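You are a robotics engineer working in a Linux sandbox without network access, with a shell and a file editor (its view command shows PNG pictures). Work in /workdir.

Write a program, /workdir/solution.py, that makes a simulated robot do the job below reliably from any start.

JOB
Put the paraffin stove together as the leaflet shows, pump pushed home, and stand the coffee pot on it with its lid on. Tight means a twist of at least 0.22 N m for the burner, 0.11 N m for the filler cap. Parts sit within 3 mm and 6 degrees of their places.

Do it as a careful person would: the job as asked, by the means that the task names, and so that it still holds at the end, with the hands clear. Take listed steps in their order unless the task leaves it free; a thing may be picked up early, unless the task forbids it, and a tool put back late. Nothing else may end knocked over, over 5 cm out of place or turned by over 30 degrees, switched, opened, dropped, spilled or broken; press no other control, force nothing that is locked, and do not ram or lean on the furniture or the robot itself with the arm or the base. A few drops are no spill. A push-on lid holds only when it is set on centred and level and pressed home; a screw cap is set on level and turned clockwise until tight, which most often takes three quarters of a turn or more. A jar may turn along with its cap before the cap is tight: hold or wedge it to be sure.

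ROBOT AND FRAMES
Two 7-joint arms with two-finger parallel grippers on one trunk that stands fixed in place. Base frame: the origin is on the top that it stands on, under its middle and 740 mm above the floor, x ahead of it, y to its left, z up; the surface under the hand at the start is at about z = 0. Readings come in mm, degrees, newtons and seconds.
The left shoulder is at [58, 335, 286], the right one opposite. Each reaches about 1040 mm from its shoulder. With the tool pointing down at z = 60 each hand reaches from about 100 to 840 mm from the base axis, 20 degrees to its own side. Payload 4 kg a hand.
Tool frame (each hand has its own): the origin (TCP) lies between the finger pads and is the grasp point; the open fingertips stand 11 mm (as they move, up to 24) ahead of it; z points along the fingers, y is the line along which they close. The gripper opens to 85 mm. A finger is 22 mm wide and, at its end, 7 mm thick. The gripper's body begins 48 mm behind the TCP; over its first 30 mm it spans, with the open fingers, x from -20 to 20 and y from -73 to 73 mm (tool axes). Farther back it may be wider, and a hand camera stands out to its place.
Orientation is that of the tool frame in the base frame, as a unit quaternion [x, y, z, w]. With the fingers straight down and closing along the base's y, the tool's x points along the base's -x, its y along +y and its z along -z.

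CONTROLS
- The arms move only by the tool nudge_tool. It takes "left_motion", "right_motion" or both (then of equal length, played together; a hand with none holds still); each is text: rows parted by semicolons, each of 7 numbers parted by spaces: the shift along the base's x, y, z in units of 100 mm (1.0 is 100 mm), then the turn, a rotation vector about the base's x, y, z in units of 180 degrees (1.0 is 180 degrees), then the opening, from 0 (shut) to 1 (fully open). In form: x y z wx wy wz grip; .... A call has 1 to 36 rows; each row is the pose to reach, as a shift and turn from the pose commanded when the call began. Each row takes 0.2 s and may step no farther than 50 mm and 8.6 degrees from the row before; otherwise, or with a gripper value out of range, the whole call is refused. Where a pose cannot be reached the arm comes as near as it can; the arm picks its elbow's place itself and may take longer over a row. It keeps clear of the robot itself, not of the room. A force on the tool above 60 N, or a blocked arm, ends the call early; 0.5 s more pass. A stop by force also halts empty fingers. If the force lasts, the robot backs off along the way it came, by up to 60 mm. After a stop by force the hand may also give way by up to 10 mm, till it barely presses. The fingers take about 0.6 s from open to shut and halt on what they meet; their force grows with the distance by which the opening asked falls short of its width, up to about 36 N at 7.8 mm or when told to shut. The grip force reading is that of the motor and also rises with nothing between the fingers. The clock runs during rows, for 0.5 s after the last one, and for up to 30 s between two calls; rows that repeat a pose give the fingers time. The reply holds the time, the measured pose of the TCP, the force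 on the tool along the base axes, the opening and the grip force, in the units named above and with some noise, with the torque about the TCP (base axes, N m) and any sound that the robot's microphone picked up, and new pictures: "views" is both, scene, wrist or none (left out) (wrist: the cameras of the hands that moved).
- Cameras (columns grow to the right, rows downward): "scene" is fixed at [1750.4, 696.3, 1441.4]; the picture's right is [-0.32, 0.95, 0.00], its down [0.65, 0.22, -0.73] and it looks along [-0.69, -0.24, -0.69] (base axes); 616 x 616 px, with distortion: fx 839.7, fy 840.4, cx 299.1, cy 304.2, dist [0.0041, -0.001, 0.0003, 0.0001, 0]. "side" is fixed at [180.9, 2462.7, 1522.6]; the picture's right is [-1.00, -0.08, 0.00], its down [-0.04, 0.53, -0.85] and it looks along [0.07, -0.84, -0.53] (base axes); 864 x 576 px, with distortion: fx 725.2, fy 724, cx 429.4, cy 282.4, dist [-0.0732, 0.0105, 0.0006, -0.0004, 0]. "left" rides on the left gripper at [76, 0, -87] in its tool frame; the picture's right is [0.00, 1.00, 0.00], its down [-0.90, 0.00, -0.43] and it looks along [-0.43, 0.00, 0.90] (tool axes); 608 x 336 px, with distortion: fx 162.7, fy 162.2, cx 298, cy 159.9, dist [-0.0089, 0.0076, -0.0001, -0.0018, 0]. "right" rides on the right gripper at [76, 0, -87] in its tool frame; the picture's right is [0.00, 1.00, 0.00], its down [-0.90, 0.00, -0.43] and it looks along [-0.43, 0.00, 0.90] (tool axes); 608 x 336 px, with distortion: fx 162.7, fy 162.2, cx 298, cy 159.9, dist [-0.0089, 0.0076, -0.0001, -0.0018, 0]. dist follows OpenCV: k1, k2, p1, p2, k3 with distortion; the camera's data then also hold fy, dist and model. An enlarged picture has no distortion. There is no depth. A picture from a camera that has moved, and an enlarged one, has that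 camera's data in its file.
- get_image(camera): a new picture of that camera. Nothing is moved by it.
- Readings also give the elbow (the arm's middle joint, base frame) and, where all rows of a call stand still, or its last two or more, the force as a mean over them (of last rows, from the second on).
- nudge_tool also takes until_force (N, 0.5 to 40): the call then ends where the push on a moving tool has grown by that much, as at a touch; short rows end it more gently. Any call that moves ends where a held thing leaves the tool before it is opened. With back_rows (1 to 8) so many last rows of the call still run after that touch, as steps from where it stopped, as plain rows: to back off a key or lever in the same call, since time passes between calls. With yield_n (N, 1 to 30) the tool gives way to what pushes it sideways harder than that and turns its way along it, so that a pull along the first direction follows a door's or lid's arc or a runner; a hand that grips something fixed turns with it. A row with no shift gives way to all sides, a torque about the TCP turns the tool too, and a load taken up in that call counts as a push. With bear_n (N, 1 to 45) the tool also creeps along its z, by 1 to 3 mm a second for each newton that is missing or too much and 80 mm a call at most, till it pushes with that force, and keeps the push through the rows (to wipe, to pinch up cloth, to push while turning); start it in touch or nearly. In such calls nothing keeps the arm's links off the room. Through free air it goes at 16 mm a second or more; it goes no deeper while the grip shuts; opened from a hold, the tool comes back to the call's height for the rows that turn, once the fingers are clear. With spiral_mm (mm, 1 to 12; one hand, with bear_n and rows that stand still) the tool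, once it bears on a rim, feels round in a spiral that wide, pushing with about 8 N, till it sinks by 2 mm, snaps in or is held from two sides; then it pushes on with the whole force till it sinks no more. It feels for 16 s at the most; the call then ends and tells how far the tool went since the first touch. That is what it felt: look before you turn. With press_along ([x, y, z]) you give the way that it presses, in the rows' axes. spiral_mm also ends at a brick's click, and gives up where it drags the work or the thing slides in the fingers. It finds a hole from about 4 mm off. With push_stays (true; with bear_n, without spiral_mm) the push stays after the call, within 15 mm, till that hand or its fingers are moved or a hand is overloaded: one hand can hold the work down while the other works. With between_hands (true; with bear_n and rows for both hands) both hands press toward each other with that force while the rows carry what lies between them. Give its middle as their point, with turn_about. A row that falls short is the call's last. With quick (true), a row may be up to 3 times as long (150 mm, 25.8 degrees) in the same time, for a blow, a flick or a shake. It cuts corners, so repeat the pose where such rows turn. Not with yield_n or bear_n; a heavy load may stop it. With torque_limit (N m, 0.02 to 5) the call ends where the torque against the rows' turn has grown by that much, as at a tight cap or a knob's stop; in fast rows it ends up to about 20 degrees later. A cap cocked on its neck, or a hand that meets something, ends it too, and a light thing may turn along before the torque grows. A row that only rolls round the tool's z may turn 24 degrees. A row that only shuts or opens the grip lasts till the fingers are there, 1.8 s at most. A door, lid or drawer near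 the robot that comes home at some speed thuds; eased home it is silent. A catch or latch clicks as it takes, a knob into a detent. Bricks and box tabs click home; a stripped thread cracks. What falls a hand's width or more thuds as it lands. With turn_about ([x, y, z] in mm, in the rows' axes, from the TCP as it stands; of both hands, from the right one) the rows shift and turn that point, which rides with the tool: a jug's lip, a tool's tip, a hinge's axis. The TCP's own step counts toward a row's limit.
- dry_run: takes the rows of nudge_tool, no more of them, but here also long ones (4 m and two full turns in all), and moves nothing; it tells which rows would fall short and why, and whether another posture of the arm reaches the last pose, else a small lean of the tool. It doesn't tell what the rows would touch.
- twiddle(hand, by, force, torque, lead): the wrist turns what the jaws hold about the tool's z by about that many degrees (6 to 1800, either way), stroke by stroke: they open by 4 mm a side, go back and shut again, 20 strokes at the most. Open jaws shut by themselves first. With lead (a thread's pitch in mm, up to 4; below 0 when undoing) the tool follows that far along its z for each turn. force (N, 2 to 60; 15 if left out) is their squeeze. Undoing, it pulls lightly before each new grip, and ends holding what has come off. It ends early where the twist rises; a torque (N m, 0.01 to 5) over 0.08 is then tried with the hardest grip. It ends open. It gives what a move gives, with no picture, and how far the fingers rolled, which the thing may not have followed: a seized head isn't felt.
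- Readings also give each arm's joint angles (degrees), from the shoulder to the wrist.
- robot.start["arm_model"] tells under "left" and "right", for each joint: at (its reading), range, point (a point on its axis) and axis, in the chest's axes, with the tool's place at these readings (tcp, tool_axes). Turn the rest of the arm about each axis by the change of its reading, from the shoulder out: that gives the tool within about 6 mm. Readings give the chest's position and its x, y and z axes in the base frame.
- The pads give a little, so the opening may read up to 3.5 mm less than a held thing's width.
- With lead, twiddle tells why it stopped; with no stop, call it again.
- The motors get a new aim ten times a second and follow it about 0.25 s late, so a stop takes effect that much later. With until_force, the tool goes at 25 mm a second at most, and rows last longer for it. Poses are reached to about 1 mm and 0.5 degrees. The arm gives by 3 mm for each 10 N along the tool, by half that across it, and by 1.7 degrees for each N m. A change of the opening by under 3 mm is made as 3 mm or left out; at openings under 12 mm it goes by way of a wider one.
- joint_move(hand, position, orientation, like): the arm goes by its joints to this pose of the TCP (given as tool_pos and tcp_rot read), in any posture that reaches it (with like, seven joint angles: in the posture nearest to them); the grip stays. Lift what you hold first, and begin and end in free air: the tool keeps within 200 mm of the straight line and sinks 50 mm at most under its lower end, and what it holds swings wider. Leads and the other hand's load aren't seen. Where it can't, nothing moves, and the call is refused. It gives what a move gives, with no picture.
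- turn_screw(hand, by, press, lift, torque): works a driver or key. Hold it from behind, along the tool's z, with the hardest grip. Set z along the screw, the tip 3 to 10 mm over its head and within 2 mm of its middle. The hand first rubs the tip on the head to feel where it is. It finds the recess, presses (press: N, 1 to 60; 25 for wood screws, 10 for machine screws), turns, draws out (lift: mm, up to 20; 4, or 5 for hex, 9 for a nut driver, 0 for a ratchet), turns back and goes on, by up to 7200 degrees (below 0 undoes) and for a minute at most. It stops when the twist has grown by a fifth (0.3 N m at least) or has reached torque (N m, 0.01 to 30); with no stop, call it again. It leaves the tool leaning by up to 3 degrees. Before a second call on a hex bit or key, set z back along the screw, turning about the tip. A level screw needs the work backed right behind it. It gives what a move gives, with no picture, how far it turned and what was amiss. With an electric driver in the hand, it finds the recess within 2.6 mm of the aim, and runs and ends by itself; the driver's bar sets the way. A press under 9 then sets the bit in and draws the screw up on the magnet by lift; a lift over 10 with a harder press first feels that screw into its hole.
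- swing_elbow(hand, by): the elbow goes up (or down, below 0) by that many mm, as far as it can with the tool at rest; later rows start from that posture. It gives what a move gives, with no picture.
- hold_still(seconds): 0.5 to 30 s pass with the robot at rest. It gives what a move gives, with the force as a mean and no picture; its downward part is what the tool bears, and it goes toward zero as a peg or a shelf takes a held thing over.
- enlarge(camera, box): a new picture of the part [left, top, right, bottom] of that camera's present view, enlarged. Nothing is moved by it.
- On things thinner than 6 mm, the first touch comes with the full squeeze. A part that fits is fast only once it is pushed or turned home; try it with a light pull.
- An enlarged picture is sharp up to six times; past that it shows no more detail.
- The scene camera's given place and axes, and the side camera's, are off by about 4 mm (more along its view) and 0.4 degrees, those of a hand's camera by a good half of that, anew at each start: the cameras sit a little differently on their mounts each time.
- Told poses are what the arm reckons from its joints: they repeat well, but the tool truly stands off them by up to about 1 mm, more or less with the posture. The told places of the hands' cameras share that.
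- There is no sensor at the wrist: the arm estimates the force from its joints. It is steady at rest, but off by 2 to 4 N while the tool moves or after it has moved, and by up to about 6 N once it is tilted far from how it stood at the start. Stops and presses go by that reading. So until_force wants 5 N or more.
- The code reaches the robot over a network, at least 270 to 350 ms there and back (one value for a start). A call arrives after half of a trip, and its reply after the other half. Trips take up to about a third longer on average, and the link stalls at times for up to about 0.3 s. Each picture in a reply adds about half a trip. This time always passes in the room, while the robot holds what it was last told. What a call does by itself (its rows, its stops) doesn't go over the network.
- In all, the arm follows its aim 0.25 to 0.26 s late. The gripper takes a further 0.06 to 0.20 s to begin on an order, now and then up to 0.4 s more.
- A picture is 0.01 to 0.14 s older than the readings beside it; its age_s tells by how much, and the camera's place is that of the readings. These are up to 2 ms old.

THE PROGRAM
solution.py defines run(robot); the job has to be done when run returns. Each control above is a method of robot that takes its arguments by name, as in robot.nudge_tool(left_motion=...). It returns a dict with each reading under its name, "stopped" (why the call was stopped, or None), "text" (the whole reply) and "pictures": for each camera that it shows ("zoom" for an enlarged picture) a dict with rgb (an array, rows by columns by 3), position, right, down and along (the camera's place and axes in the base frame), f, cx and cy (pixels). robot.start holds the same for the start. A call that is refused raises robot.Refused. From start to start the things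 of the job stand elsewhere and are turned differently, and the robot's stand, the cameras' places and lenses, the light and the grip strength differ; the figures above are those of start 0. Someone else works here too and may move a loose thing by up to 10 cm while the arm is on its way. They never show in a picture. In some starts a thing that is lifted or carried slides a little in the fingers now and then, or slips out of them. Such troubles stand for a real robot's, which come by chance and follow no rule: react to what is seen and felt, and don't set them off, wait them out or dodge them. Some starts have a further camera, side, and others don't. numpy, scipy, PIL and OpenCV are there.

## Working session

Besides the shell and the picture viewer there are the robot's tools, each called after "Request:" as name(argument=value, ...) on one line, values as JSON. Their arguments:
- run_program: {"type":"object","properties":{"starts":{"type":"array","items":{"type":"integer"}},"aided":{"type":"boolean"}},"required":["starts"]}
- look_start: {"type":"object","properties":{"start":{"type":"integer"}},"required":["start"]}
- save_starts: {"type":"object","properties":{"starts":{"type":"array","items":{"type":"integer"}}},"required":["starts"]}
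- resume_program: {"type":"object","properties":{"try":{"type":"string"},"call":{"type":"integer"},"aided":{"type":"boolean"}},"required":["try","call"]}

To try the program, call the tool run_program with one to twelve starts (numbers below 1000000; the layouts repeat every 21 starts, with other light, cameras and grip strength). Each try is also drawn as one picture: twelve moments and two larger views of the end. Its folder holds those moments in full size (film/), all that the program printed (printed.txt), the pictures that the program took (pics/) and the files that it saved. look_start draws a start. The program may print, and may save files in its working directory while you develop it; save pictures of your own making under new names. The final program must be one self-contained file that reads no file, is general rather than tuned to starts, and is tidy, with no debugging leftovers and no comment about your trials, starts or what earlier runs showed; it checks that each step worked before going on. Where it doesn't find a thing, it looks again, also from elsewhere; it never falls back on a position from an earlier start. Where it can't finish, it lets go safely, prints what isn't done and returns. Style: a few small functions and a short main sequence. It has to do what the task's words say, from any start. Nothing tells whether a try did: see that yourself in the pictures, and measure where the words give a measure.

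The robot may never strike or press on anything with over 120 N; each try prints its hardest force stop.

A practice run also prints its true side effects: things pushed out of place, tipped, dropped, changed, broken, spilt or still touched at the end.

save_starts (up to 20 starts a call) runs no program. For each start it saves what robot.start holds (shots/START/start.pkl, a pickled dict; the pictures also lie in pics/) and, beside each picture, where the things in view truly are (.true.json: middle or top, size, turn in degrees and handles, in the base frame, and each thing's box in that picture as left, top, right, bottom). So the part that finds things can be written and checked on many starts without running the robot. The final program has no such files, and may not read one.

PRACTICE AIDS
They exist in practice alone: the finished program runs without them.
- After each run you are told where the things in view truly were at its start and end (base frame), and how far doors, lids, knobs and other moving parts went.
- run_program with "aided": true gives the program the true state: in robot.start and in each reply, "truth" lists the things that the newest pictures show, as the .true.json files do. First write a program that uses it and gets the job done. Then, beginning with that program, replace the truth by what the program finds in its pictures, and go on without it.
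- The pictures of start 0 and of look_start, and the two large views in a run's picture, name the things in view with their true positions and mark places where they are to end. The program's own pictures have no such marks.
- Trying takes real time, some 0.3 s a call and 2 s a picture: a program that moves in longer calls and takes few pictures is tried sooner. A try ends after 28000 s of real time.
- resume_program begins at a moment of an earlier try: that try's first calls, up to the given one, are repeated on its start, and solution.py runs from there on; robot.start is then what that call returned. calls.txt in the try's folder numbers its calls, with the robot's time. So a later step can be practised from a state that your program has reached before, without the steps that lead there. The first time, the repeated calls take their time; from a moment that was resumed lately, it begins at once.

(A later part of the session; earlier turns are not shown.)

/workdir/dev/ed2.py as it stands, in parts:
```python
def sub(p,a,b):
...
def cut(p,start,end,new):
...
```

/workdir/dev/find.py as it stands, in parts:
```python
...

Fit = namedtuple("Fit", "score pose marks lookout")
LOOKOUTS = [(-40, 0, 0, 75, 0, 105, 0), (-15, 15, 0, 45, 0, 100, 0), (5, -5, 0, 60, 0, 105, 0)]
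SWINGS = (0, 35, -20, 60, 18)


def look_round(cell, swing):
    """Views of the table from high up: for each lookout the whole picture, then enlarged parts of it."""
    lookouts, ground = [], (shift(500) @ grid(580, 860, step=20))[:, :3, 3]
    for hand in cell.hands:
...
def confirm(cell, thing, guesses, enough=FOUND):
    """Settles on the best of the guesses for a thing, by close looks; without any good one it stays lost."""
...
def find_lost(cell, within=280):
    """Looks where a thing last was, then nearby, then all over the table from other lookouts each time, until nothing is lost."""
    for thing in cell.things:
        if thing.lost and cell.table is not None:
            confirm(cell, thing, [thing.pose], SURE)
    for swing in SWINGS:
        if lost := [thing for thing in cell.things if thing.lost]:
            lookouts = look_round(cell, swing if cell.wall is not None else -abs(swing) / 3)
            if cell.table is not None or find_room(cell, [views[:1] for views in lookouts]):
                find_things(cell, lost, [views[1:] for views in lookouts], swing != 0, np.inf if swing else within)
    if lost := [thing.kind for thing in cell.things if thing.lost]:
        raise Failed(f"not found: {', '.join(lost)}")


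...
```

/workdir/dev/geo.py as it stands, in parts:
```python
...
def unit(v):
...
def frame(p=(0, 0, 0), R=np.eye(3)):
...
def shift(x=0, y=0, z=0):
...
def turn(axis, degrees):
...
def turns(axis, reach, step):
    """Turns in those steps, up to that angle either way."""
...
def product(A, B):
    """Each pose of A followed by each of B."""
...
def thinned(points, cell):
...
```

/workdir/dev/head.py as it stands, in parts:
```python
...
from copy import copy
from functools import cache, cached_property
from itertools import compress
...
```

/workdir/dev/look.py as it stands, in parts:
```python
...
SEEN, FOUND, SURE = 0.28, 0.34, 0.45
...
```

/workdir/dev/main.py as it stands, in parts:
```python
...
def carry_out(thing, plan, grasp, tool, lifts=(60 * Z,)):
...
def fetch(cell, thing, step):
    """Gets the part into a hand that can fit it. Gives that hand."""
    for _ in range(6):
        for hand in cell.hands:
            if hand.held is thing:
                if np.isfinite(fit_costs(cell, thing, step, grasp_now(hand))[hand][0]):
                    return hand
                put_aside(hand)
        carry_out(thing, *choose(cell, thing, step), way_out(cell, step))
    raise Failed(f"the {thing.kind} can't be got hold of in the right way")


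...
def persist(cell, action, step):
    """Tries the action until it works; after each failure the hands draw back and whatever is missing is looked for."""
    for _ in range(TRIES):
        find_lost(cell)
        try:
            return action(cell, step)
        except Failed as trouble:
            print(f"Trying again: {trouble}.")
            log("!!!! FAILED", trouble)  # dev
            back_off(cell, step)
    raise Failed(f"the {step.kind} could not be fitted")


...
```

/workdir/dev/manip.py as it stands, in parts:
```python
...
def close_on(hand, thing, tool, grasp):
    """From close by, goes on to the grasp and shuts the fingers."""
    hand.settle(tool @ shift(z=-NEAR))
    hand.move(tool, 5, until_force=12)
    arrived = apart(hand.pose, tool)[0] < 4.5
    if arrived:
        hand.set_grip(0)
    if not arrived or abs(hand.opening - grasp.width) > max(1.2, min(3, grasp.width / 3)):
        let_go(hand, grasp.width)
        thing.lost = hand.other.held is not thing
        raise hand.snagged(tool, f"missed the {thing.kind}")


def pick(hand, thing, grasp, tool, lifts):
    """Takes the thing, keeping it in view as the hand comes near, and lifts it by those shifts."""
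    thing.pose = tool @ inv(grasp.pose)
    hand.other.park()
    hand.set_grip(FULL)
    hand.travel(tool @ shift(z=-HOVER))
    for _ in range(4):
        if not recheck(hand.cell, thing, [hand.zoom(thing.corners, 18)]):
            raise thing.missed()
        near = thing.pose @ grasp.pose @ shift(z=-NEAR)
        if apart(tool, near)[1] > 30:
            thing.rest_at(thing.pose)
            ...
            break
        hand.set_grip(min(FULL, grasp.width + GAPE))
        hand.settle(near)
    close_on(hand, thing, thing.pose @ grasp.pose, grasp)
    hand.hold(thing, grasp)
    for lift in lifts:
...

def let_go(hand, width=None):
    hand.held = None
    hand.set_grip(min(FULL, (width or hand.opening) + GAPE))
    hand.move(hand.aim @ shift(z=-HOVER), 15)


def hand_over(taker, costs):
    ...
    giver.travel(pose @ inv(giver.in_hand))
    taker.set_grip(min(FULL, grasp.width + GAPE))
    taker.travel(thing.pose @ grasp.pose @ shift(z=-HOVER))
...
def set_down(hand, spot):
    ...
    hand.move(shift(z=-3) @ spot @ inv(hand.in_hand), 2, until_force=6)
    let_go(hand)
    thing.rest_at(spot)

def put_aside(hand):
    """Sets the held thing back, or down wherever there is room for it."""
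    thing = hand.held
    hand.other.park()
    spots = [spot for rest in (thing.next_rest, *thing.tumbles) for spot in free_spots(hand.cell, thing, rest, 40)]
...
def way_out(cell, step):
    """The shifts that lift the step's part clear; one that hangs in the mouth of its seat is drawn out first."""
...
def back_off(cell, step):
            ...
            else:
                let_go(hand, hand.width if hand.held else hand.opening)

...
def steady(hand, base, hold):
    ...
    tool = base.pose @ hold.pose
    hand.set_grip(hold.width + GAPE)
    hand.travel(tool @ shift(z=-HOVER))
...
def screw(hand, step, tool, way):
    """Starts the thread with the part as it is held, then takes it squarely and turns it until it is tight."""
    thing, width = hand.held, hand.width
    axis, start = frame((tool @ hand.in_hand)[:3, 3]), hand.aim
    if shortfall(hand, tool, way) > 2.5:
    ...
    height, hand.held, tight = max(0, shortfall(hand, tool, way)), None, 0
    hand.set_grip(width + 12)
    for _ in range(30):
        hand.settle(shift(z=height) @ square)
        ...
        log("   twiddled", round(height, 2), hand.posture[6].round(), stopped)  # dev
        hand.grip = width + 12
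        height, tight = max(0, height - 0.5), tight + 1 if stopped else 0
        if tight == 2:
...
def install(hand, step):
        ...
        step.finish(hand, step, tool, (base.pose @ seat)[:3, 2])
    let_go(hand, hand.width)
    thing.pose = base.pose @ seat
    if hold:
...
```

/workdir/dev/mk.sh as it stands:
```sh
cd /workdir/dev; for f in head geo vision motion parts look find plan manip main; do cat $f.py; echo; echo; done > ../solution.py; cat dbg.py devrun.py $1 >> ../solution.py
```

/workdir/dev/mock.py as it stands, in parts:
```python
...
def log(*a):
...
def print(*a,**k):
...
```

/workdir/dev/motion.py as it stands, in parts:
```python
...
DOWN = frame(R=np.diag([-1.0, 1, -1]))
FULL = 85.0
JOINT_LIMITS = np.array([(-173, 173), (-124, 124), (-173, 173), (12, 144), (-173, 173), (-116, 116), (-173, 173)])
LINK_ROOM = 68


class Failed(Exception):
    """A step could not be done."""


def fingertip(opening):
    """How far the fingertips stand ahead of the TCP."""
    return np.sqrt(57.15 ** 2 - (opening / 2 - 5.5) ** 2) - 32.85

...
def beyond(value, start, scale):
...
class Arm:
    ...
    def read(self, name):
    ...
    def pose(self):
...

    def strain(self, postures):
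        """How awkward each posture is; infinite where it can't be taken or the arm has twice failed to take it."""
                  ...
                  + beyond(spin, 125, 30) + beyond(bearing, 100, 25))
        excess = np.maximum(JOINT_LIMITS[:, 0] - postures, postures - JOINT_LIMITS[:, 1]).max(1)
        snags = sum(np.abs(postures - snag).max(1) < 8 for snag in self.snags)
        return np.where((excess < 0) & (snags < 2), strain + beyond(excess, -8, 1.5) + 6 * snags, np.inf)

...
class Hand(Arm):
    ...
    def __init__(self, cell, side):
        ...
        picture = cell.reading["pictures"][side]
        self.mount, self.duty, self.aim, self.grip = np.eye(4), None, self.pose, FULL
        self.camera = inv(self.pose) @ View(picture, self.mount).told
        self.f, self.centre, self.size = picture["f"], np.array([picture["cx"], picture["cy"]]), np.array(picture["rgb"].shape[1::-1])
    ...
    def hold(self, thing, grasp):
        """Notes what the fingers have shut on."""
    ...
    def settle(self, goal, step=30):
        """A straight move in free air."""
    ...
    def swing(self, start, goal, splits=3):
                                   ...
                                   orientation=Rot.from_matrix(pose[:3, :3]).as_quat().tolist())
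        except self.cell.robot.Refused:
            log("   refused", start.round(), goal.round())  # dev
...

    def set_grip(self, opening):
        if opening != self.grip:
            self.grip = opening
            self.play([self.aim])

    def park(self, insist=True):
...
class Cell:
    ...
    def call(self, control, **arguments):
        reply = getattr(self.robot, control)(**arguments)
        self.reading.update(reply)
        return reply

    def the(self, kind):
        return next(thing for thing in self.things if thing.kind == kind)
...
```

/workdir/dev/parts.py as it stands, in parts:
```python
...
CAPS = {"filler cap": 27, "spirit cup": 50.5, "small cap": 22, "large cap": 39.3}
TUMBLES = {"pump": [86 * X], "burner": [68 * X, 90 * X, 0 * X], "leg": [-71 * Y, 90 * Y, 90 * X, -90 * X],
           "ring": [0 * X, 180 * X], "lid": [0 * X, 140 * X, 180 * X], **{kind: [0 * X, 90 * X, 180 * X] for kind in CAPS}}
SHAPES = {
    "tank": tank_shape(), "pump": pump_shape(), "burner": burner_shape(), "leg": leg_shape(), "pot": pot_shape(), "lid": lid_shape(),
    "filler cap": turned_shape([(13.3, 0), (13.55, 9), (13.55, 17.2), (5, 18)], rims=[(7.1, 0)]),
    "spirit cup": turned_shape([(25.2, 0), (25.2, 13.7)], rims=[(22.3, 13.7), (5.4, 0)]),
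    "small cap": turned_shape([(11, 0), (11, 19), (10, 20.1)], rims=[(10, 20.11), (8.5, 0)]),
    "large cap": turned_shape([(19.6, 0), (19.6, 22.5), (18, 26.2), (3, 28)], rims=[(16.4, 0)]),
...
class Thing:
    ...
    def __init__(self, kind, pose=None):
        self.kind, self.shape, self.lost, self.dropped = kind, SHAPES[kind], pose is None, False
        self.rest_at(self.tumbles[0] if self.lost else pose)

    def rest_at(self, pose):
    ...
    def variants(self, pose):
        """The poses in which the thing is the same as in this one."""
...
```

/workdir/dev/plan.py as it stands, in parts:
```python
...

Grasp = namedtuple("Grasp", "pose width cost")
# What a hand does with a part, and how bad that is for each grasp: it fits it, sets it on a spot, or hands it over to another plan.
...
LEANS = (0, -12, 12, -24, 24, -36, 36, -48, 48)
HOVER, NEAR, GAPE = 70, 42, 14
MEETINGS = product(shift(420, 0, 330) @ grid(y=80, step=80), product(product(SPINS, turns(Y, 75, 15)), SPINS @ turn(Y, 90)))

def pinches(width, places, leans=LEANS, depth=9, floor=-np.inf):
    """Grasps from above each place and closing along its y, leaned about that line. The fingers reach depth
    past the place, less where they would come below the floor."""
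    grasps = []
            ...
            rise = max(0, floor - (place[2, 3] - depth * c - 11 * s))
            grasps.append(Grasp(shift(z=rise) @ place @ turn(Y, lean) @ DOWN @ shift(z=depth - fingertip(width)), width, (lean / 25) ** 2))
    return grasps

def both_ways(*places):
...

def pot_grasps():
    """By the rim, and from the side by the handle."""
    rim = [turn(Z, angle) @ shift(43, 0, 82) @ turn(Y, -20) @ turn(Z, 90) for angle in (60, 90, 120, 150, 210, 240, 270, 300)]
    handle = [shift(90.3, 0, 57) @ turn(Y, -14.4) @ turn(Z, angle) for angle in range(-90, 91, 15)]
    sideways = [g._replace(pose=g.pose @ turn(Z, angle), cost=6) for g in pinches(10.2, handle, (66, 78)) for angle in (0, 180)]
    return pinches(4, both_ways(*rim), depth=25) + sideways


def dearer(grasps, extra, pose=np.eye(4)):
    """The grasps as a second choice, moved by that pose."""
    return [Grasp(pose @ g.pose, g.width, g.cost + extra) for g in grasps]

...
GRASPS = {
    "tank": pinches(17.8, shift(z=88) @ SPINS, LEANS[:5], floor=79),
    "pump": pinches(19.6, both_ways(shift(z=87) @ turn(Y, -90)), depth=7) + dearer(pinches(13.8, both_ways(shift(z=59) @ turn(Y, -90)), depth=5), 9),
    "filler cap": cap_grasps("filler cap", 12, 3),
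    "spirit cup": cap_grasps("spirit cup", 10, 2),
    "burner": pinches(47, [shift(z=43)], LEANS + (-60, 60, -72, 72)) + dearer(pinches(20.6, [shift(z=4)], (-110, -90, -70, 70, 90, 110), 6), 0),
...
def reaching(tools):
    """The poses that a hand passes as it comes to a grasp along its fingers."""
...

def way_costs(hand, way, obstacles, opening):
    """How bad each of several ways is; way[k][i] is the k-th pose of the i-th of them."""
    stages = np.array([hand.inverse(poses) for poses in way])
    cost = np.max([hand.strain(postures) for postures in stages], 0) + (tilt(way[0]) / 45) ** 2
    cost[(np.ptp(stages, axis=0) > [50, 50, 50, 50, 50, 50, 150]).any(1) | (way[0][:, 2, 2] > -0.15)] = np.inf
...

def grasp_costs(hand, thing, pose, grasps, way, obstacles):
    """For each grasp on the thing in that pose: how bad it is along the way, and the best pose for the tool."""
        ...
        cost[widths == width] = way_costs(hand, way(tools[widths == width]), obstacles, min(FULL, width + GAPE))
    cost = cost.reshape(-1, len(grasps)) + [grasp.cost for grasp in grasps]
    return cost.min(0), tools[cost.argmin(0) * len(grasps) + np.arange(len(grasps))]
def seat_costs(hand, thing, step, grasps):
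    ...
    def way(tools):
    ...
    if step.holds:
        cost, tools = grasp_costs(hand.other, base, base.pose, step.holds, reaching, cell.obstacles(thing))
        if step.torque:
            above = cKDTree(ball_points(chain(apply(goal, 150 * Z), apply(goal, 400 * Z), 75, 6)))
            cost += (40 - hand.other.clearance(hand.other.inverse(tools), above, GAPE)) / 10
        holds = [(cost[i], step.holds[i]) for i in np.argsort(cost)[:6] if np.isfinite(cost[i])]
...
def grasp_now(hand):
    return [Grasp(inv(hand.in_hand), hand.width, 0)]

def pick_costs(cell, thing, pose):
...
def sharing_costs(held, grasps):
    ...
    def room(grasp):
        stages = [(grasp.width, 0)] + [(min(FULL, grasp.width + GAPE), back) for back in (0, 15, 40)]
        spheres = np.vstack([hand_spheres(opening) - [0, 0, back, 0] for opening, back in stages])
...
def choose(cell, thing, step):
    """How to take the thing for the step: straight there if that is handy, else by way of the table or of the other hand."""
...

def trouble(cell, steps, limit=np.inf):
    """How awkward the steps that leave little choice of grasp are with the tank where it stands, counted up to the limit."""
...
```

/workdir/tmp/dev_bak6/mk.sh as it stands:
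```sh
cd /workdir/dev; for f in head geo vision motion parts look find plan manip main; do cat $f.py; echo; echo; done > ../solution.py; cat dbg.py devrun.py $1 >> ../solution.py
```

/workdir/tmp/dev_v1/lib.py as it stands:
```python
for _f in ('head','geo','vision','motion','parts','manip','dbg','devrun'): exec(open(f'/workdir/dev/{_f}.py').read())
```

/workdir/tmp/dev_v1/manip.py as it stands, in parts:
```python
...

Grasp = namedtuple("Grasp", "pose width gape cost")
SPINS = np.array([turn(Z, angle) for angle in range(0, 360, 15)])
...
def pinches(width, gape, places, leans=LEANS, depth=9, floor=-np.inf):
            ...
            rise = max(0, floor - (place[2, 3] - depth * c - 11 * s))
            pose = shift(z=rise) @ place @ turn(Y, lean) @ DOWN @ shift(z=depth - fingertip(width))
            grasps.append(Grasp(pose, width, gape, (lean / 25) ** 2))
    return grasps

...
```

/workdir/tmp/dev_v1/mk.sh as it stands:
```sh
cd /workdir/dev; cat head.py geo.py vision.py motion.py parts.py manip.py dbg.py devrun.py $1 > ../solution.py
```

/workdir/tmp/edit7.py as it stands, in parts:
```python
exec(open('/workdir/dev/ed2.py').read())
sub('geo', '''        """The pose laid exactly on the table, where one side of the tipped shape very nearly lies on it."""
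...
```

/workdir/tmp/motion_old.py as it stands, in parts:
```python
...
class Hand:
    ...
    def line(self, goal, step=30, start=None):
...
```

```bash
cd /workdir && rm -rf tmp/dev_bak8 && cp -r dev tmp/dev_bak8 && cat dev/ed2.py && cat > tmp/edit8.py <<'E'
exec(open('/workdir/dev/ed2.py').read())
# --- motion
sub('motion', '''LINK_ROOM = 68
''', '''LINK_ROOM = 68
LINK_MOMENTS, MOST_MOMENT = np.array([20.5, 9.2, 3.2]), 31.3
''')
sub('motion', '''    """A step could not be done."""
''', '''    """A step could not be done."""


class Refused(Failed):
    """The robot refused a call."""
''')
cut('motion', '    def strain(self, postures):', '        excess = ', '''    def moment(self, postures, weight):
        """The moment (N m) about the shoulder of the three links and of a weight (N) in the hand."""
        _, lift, _, bend, roll, wrist, _ = np.radians(postures).T
        outward = np.c_[np.sin(lift), np.sin(lift + bend), np.cos(wrist) * np.sin(lift + bend) + np.sin(wrist) * np.cos(roll) * np.cos(lift + bend)]
        return outward @ (LINK_MOMENTS + weight * np.array([self.upper, self.fore, self.length]) / 1000)

    def strain(self, postures, weight=0):
        """How awkward each posture is; infinite where it can't be taken or the arm has twice failed to take it."""
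        (bearing, _, _, bend, _, wrist, spin), overload = np.abs(postures).T, self.moment(postures, weight) - MOST_MOMENT
        strain = (beyond(-bend, -45, 15) + beyond(bend, 128, 8) + beyond(-wrist, -28, 10) + beyond(wrist, 102, 8)
                  + beyond(spin, 125, 30) + beyond(bearing, 100, 25) + beyond(overload, -1.5, 0.3))
''')
sub('motion', 'np.where((excess < 0) & (snags < 2),', 'np.where((excess < 0) & (overload < 0) & (snags < 2),')
sub('motion', '''        self.mount, self.duty, self.aim, self.grip = np.eye(4), None, self.pose, FULL
''', '''        self.mount, self.duty, self.aim, self.grip, self.gape = np.eye(4), None, self.pose, FULL, FULL
''')
sub('motion', '        except self.cell.robot.Refused:', '        except Refused:')
sub('motion', '''    def set_grip(self, opening):
        if opening != self.grip:
            self.grip = opening
''', '''    def set_grip(self, opening):
        """Sets the fingers; the gape is their last opening other than shut."""
        if opening != self.grip:
            self.grip, self.gape = opening, opening or self.grip
''')
sub('motion', '''        reply = getattr(self.robot, control)(**arguments)
''', '''        try:
            reply = getattr(self.robot, control)(**arguments)
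        except self.robot.Refused as reason:
            raise Refused(f"{control} was refused ({reason})") from None
''')
# --- parts
sub('parts', '''TUMBLES = {''', '''WEIGHTS = {"tank": 5.6, "pot": 3.3}
TUMBLES = {''')
sub('parts', '''        self.kind, self.shape, self.lost, self.dropped = kind, SHAPES[kind], pose is None, False
''', '''        self.kind, self.shape, self.weight = kind, SHAPES[kind], WEIGHTS.get(kind, 1)
        self.lost, self.dropped = pose is None, False
''')
# --- find
sub('find', '''Fit = namedtuple("Fit", "score pose marks lookout")
LOOKOUTS = [(-40, 0, 0, 75, 0, 105, 0), (-15, 15, 0, 45, 0, 100, 0), (5, -5, 0, 60, 0, 105, 0)]
SWINGS = (0, 35, -20, 60, 18)
''', '''Fit = namedtuple("Fit", "score pose marks lookout")
LOOKOUTS = [(-40, 0, 0, 75, 0, 105, 0), (-15, 15, 0, 45, 0, 100, 0), (5, -5, 0, 60, 0, 105, 0)]
SWINGS = (0, 35, -20, 60, 18)


class Hopeless(Exception):
    """The job can't be finished."""
''')
sub('find', 'confirm(cell, thing, [thing.pose], SURE)', 'confirm(cell, thing, [thing.pose], FOUND if thing.kind in WEIGHTS else SURE)')
sub('find', '''raise Failed(f"not found: ''', '''raise Hopeless(f"not found: ''')
# --- plan
sub('plan', '''Grasp = namedtuple("Grasp", "pose width cost")''', '''Grasp = namedtuple("Grasp", "pose width gape cost")''')
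sub('plan', 'HOVER, NEAR, GAPE = 70, 42, 14', 'HOVER, NEAR = 70, 42')
sub('plan', '''def pinches(width, places, leans=LEANS, depth=9, floor=-np.inf):
    """Grasps from above each place and closing along its y, leaned about that line. The fingers reach depth
    past the place, less where they would come below the floor."""''', '''def pinches(width, places, leans=LEANS, depth=9, floor=-np.inf, play=14):
    """Grasps from above each place and closing along its y, leaned about that line. The fingers come with that much
    play and reach depth past the place, less where they would come below the floor."""''')
sub('plan', '''            grasps.append(Grasp(shift(z=rise) @ place @ turn(Y, lean) @ DOWN @ shift(z=depth - fingertip(width)), width, (lean / 25) ** 2))
''', '''            pose = shift(z=rise) @ place @ turn(Y, lean) @ DOWN @ shift(z=depth - fingertip(width))
            grasps.append(Grasp(pose, width, min(FULL, width + play), (lean / 25) ** 2))
''')
cut('plan', 'def pot_grasps():', 'def dearer', '''def pot_grasps():
    """By the rim, whose curve is the thicker to the fingers the more they lean, and from the side by the handle."""
    rim = [turn(Z, angle) @ shift(43, 0, 82) @ turn(Y, -20) @ turn(Z, 90) for angle in (60, 90, 120, 150, 210, 240, 270, 300)]
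    handle = [shift(90.3, 0, 57) @ turn(Y, -14.4) @ turn(Z, angle) for angle in range(-90, 91, 15)]
    grasps = [g._replace(cost=4 * g.cost) for lean in LEANS for g in pinches(4 + abs(lean) / 9, both_ways(*rim), [lean], 25, play=26)]
    return grasps + [g._replace(pose=g.pose @ turn(Z, angle), cost=8) for g in pinches(11, handle, (66, 78), play=20) for angle in (0, 180)]


''')
sub('plan', 'return [Grasp(pose @ g.pose, g.width, g.cost + extra) for g in grasps]', 'return [g._replace(pose=pose @ g.pose, cost=g.cost + extra) for g in grasps]')
sub('plan', '''def way_costs(hand, way, obstacles, opening):''', '''def sliding(move, tools):
    return reaching(tools) + [frame(part * move) @ tools for part in (0.25, 0.5, 0.75)] + reaching(frame(move) @ tools)[::2]


def way_costs(hand, way, obstacles, opening, weight):''')
sub('plan', 'np.max([hand.strain(postures) for postures in stages], 0)', 'np.max([hand.strain(postures, weight) for postures in stages], 0)')
cut('plan', 'def grasp_costs(', '    cost = cost.reshape(', '''def grasp_costs(hand, thing, pose, grasps, way, obstacles, borne=True):
    """For each grasp on the thing in that pose: how bad it is along the way, and the best pose for the tool."""
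    tools = product(thing.variants(pose), np.array([grasp.pose for grasp in grasps]))
    cost, gapes = np.zeros(len(tools)), np.resize([grasp.gape for grasp in grasps], len(tools))
    for gape in set(gapes):
        cost[gapes == gape] = way_costs(hand, way(tools[gapes == gape]), obstacles, gape, borne * thing.weight)
''')
sub('plan', 'step.holds, reaching, cell.obstacles(thing))', 'step.holds, reaching, cell.obstacles(thing), False)')
sub('plan', 'above, GAPE)) / 10', 'above, step.holds[0].gape)) / 10')
sub('plan', '[Grasp(inv(hand.in_hand), hand.width, 0)]', '[Grasp(inv(hand.in_hand), hand.width, hand.gape, 0)]')
sub('plan', '[(min(FULL, grasp.width + GAPE), back) for back', '[(grasp.gape, back) for back')
sub('plan', '''def trouble(cell''', '''def free_slides(cell, thing):
    """Shifts of the thing along the table, more or less toward the robot, that have nothing in their way."""
    skin, obstacles, lengths = thinned(thing.skin, 8), cell.obstacles(thing), np.arange(0, 161, 10)
    for direction in turns(Z, 75, 15)[:, :3, :3] @ unit(thing.middle * [-1, -1, 0]):
        room = obstacles.query(skin + lengths[:, None, None] * direction, distance_upper_bound=30)[0].min(1)
        free = np.minimum.accumulate(room) > min(20, room[0] - 1)
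        yield from (length * direction for length in lengths[free][4::4])


def choose_slide(cell, thing):
    """How to draw a heavy thing nearer where it stands too far out to be lifted with ease: hand, grasp, tool and shift, or None."""
    def remoteness(move):
        return min(beyond(norm((thing.middle + move - hand.shoulder)[:2]), 680, 10) for hand in cell.hands)

    grasps, options = GRASPS[thing.kind], []
    if thing.kind in WEIGHTS and remoteness(0) > 3 and min(cost.min() for cost, _ in pick_costs(cell, thing, thing.pose).values()) > 1.5:
        for move in (move for move in free_slides(cell, thing) if remoteness(move) < remoteness(0) - 2):
            for hand in cell.hands:
                cost, tools = grasp_costs(hand, thing, thing.pose, grasps, partial(sliding, move), cell.obstacles(thing), False)
                options.append((cost.min() + remoteness(move), (hand, grasps[cost.argmin()], tools[cost.argmin()], move)))
    cost, slide = min(options, key=lambda option: option[0], default=(np.inf, None))
    if slide: log("slide", round(cost, 1), slide[0].side, slide[1].width, slide[3].round(), len(options))  # dev
    return slide if np.isfinite(cost) else None


def trouble(cell''')
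sub('head', 'from functools import cache, cached_property', 'from functools import cache, cached_property, partial')
# --- manip
sub('manip', '''abs(hand.opening - grasp.width) > max(1.2, min(3, grasp.width / 3)):
        let_go(hand, grasp.width)''', '''abs(hand.opening - grasp.width) > min(3, 0.5 + grasp.width / 3):
        let_go(hand)''')
sub('manip', '''        hand.set_grip(min(FULL, grasp.width + GAPE))
        hand.settle(near)
''', '''        hand.set_grip(grasp.gape)
        hand.settle(near)
''')
sub('manip', '''def let_go(hand, width=None):
    hand.held = None
    hand.set_grip(min(FULL, (width or hand.opening) + GAPE))
    hand.move(hand.aim @ shift(z=-HOVER), 15)
''', '''def let_go(hand):
    hand.held = None
    hand.set_grip(hand.gape)
    hand.move(hand.aim @ shift(z=-HOVER), 15)


def draw(thing, hand, grasp, tool, move):
    """Slides the thing along the table."""
    pick(hand, thing, grasp, tool, [move])
    let_go(hand)
    thing.rest_at(frame(thing.pose[:3, 3] * [1, 1, 0], thing.rest[:3, :3]))
''')
sub('manip', 'taker.set_grip(min(FULL, grasp.width + GAPE))', 'taker.set_grip(grasp.gape)')
sub('manip', 'let_go(hand, hand.width if hand.held else hand.opening)', 'let_go(hand)')
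sub('manip', 'hand.set_grip(hold.width + GAPE)', 'hand.set_grip(hold.gape)')
sub('manip', '    let_go(hand, hand.width)\n', '    let_go(hand)\n')
sub('manip', '''    thing, width = hand.held, hand.width
    axis''', '''    thing = hand.held
    axis''')
sub('manip', '''    hand.set_grip(width + 12)
''', '''    hand.set_grip(hand.width + 12)
''')
sub('manip', '''        hand.grip = width + 12
''', '')
# --- main
sub('main', '''    for _ in range(6):
        for hand in cell.hands:''', '''    for _ in range(8):
        for hand in cell.hands:''')
sub('main', '''        carry_out(thing, *choose(cell, thing, step), way_out(cell, step))
''', '''        if slide := choose_slide(cell, thing):
            draw(thing, *slide)
        else:
            carry_out(thing, *choose(cell, thing, step), way_out(cell, step))
''')
sub('main', '''        find_lost(cell)
        try:
''', '''        try:
            find_lost(cell)
''')
sub('main', '''    raise Failed(f"the {step.kind} could not be fitted")''', '''    raise Hopeless(f"the {step.kind} could not be fitted")''')
sub('main', '''    except Failed as trouble:
        print(f"Stopped''', '''    except (Failed, Hopeless) as trouble:
        print(f"Stopped''')
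E
python3 tmp/edit8.py && grep -n "GAPE" dev/{motion,plan,manip,main,find,look}.py; cat dev/mock.py
```

```text
def sub(p,a,b):
    p='/workdir/dev/'+p+'.py'; s=open(p).read()
    assert s.count(a)==1,(p,a,s.count(a)); open(p,'w').write(s.replace(a,b))
def cut(p,start,end,new):
    p='/workdir/dev/'+p+'.py'; s=open(p).read(); a=s.index(start); b=s.index(end,a) if end else len(s)
    open(p,'w').write(s[:a]+new+s[b:])
# kinematic mock of the whole program: python3 dev/mock.py [layouts]; layouts >= 21 are shuffled variants
import sys
exec(open('/workdir/dev/lib.py').read())
A=pickle.load(open('/workdir/tmp/allth.pkl','rb'))
V=os.environ.get('V')
class Mock:
    class Refused(Exception): pass
    def __init__(s,k):
        s.start=pickle.load(open(f'/workdir/shots/{k%21}/start.pkl','rb')); s.n=0; s.width={}; s.t0=0
    def put(s,h,q,w=None):
        T=h.forward(q[None])[2][0]
        r={f'{h.side}_tool_pos':T[:3,3],f'{h.side}_tcp_rot':Rot.from_matrix(T[:3,:3]).as_quat(),f'{h.side}_joint angles':q*h.signs,'stopped':None,f'{h.side}_contact_force':np.zeros(3)}
        if w is not None: r[f'{h.side}_opening']=w
        return r
    def hand(s,side): return [h for h in CELL[0].hands if h.side==side][0]
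    def joint_move(s,hand,position,like,orientation):
        h=s.hand(hand); s.n+=1; return s.put(h,np.array(like)*h.signs)
    def nudge_tool(s,**a):
        side='left' if 'left_motion' in a else 'right'; h=s.hand(side); v=np.array(a[side+'_motion'].split(';')[-1].split(),float)
        T=frame(h.aim[:3,3]+100*v[:3],Rot.from_rotvec(v[3:6]*np.pi).as_matrix()@h.aim[:3,:3]); q=h.inverse(T[None])[0]
        if apart(T,h.pose)[0]<.01 and apart(T,h.pose)[1]<.01: q=h.posture
        if not np.isfinite(h.strain(q[None])[0]): NOTE.append(f'ROW-OUT({side},{q.round().astype(int).tolist()})')
        return s.put(h,q,v[6]*85 if v[6]>0 else s.width.get(side,0))
    def twiddle(s,hand,**a): return dict(stopped='tight')
CELL=[None]; NOTE=[]; W={}
_init=Cell.__init__
def init(c,robot): _init(c,robot); CELL[0]=c
Cell.__init__=init
def begin(r): return r
def _close(hand,thing,tool,grasp,_c=close_on):
    hand.cell.robot.width[hand.side]=grasp.width; _c(hand,thing,tool,grasp)
close_on=_close
def locate(cell,thing,views,guess,*a,**k):
    thing.pose=guess@shift(*RNG.normal(0,.3,2)) if tilt(guess)<1 and not any(h.held is thing for h in cell.hands) else guess; return .6
def refine(shape,pose,*a,**k): return pose,1
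def among_things(c,t,v): return v
def keep(*a): pass
def evidence(*a): return 1
def search(shape,poses,*a): return [poses[len(poses)//2]]
class FV:
    def __init__(s,h): s.told=h.pose@h.camera; s.mount=h.mount
    pose=property(lambda s:s.told@s.mount)
    def clear(s,p): return np.ones(1,bool)
Hand.zoom=Hand.picture=lambda h,*a: FV(h)
Hand.mosaic=lambda h,p: [FV(h)]
def detect(cell,shape,rests,lookouts,*a):
    for k in ('table','leaflet'):
        if shape is SHAPES[k]: return [W[k]]
    t=[t for t in cell.things if t.shape is shape and t.lost][0]
    return [W[t.kind] if not getattr(t,'seen',0) and not setattr(t,'seen',1) and t.kind in ON_THE_TABLE else t.pose]
_gs=Hand.go_see
def gs(h,point,distance,slant,seen=(),ignored=(),across=0*X,busy=None):
    ok=_gs(h,point,distance,slant,seen,ignored,across,busy); r=unit((h.pose@h.camera)[:3,3]-point)
    if across.any() and (not ok or abs(r@across)>.6 or r[2]>.85): NOTE.append(f'[{np.degrees(np.arccos(r[2])):.0f},{abs(r@across):.1f}]' if ok else '[NO VIEW]')
    return ok
Hand.go_see=gs
_rt=Arm.route
def rt(h,goal):
    t=time.time(); w=_rt(h,goal)
    if w is None:
        NOTE.append('~')
        if V:
            ob=h.cell.obstacles(extra=h.other.body_points()); ends=np.array([h.posture,goal])
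            print('   no route',NOTE[-3:],h.side,ends.round().astype(int).tolist(),'gaps',h.clearance(ends,ob,load=True).round(),'other',h.other.posture.round().astype(int),f'{time.time()-t:.0f}s')
    return w
Arm.route=rt
def log(*a):
    if a[0]=='trouble': NOTE.append(f'T{a[1]}')
    if a[0]=='plan': NOTE.append(f'{a[2][0].upper()}{a[3]}'+('' if a[-1] is None else '=' if a[-1]=='over' else '>')+('i' if a[1]=='leg' and a[5]<9 else ''))
    if a[0]=='meeting': NOTE.append(f'M{a[1]}/{a[2]}')
    if a[0]=='######': NOTE.append('|'+a[1][:3])
    if a[0]=='!!!! FAILED': NOTE.append(f'FAILED({a[1]})')
_print=print
def print(*a,**k):
    if str(a[0]).startswith('Stopped'): NOTE.append(a[0][:70].upper())
    elif not str(a[0]).startswith(('Trying','The stove')): _print(*a,**k)
def world(k):
    W.clear(); W.update(truth_poses(list(A[k%21].values())))
    if 'leaflet' not in W: W['leaflet']=W['peg']@shift(400,420)
    W['table']=W['peg']@shift(145,125)
    W['burner']=shift(*apply(W['burner'],29*Z)[:2])@turn(Z,RNG.uniform(0,360))@frame(apply(SHAPES['burner'].lying(68*X),29*Z)*[-1,-1,0])@SHAPES['burner'].lying(68*X) if k>=21 else BURNER.get(k,W['burner'])
    if k>=21:
        shapes={n:SHAPES[n].joined(SHAPES[HOLDERS[n][0]],*HOLDERS[n][1]) if n in HOLDERS else SHAPES[n] for n in ON_THE_TABLE+['leaflet']}
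        trunk=Cell(Mock(k)).trunk
        for n in ON_THE_TABLE:
            if n=='peg': continue
            tree=cKDTree(np.vstack([trunk]+[apply(W[m],shapes[m].skin) for m in shapes if m!=n])[:,:2])
            for _ in range(30):
                c=frame(apply(W[n],shapes[n].middle)*[1,1,0]); T=shift(*RNG.normal(0,18,2))@c@turn(Z,RNG.uniform(-1,1)*{'tank':35,'leg stand':12,'pump rest':15}.get(n,180))@inv(c)@W[n]
                if tree.query(apply(T,shapes[n].skin)[:,:2])[0].min()>15: W[n]=T; break
BURNER=pickle.load(open('/workdir/tmp/burners.pkl','rb')) if os.path.exists('/workdir/tmp/burners.pkl') else {}
if __name__=='__main__':
  for k in ([int(a) for a in sys.argv[1:]] or range(21)):
    t0=time.time(); RNG=np.random.default_rng(k); world(k); robot=Mock(k); NOTE.clear()
    run(robot)
    print(k,f'{time.time()-t0:.0f}s',robot.n,' '.join(NOTE),flush=True)
```

```bash
cd /workdir && cat dev/lib.py && sed -i "s/    if a\[0\]=='meeting'/    if a[0]=='slide': NOTE.append(f'SLIDE{a[1:]}')\n    if a[0]=='meeting'/" dev/mock.py && (OMP_NUM_THREADS=1 python3 dev/mock.py 13 9 20 > tmp/m1.txt 2>&1 & OMP_NUM_THREADS=1 python3 dev/mock.py 12 18 2 > tmp/m2.txt 2>&1; wait); cat tmp/m1.txt tmp/m2.txt
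```

```text
for _f in ('head','geo','vision','motion','parts','look','find','plan','manip','main','dbg','devrun'): exec(compile(open(f'/workdir/dev/{_f}.py').read(),_f+'.py','exec'))
13 181s 233 T18.7 |pum L14.2 |fil R2.3 |spi R0.5 |bur R26.9> L2.5 |sma R1.9 |lar R0.8 |leg L0.7 |leg R1.3 |leg L0.9 |rin L0.6 |pot SLIDE(np.float64(39.0), 'left', 11, array([-85., -85.,   0.]), 42) SLIDE(np.float64(24.2), 'left', 11, array([-73., -33.,   0.]), 32) SLIDE(np.float64(4.6), 'right', 6.666666666666666, array([-128.,  -96.,    0.]), 32) R2.7 |lid L1.1
9 74s 225 T8.2 |pum R4.0 |fil R2.7 |spi R3.0 |bur R14.8> L2.5 |sma R1.1 |lar R0.7 |leg L0.4 |leg L1.2 |leg L0.3 |rin L0.6 |pot SLIDE(np.float64(16.7), 'left', 6.666666666666666, array([-97., -70.,   0.]), 20) SLIDE(np.float64(8.8), 'left', 5.333333333333333, array([-38., -11.,   0.]), 4) R7.4 |lid L0.5
20 184s 230 T109.1 L0.3> |pum L2.2 |fil R2.4 |spi L0.5 |bur L12.0> R2.4 |sma L1.1 |lar L0.7 |leg L0.5 |leg L0.4 |leg L0.9 |rin L0.6 |pot SLIDE(np.float64(1.3), 'left', 5.333333333333333, array([-111.,   45.,    0.]), 48) L0.7 |lid L0.8
12 75s 240 T6.3 |pum R2.3 |fil L3.0 |spi R0.5 |bur L12.6> R2.3 |sma L1.1 |lar L0.7 |leg L0.4 |leg L0.4 |leg L0.3 |rin L0.6 |pot SLIDE(np.float64(21.9), 'left', 11, array([-156.,  -36.,    0.]), 78) SLIDE(np.float64(2.1), 'right', 5.333333333333333, array([-118.,  -21.,    0.]), 34) R1.3 |lid L0.5
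18 218s 226 T105.7 L0.8> |pum L2.1 |fil R2.5 |spi L1.1 |bur R13.2> R3.2 |sma L1.1 |lar L0.8 |leg L1.4 |leg L1.2 |leg L2.8 |rin L0.6 |pot SLIDE(np.float64(0.4), 'left', 4.0, array([-112.,   44.,    0.]), 56) L3.0 |lid L1.1
2 183s 225 T107.6 L0.3> |pum L2.2 |fil R2.3 |spi R1.3 |bur R9.6> L2.7 |sma L1.1 |lar L0.7 |leg L1.0 |leg R0.4 |leg L0.6 |rin L0.6 |pot L0.7 |lid L0.5
```

```bash
cd /workdir && sh dev/mk.sh none.py && python3 -m py_compile solution.py
```

```text
(no output)
```

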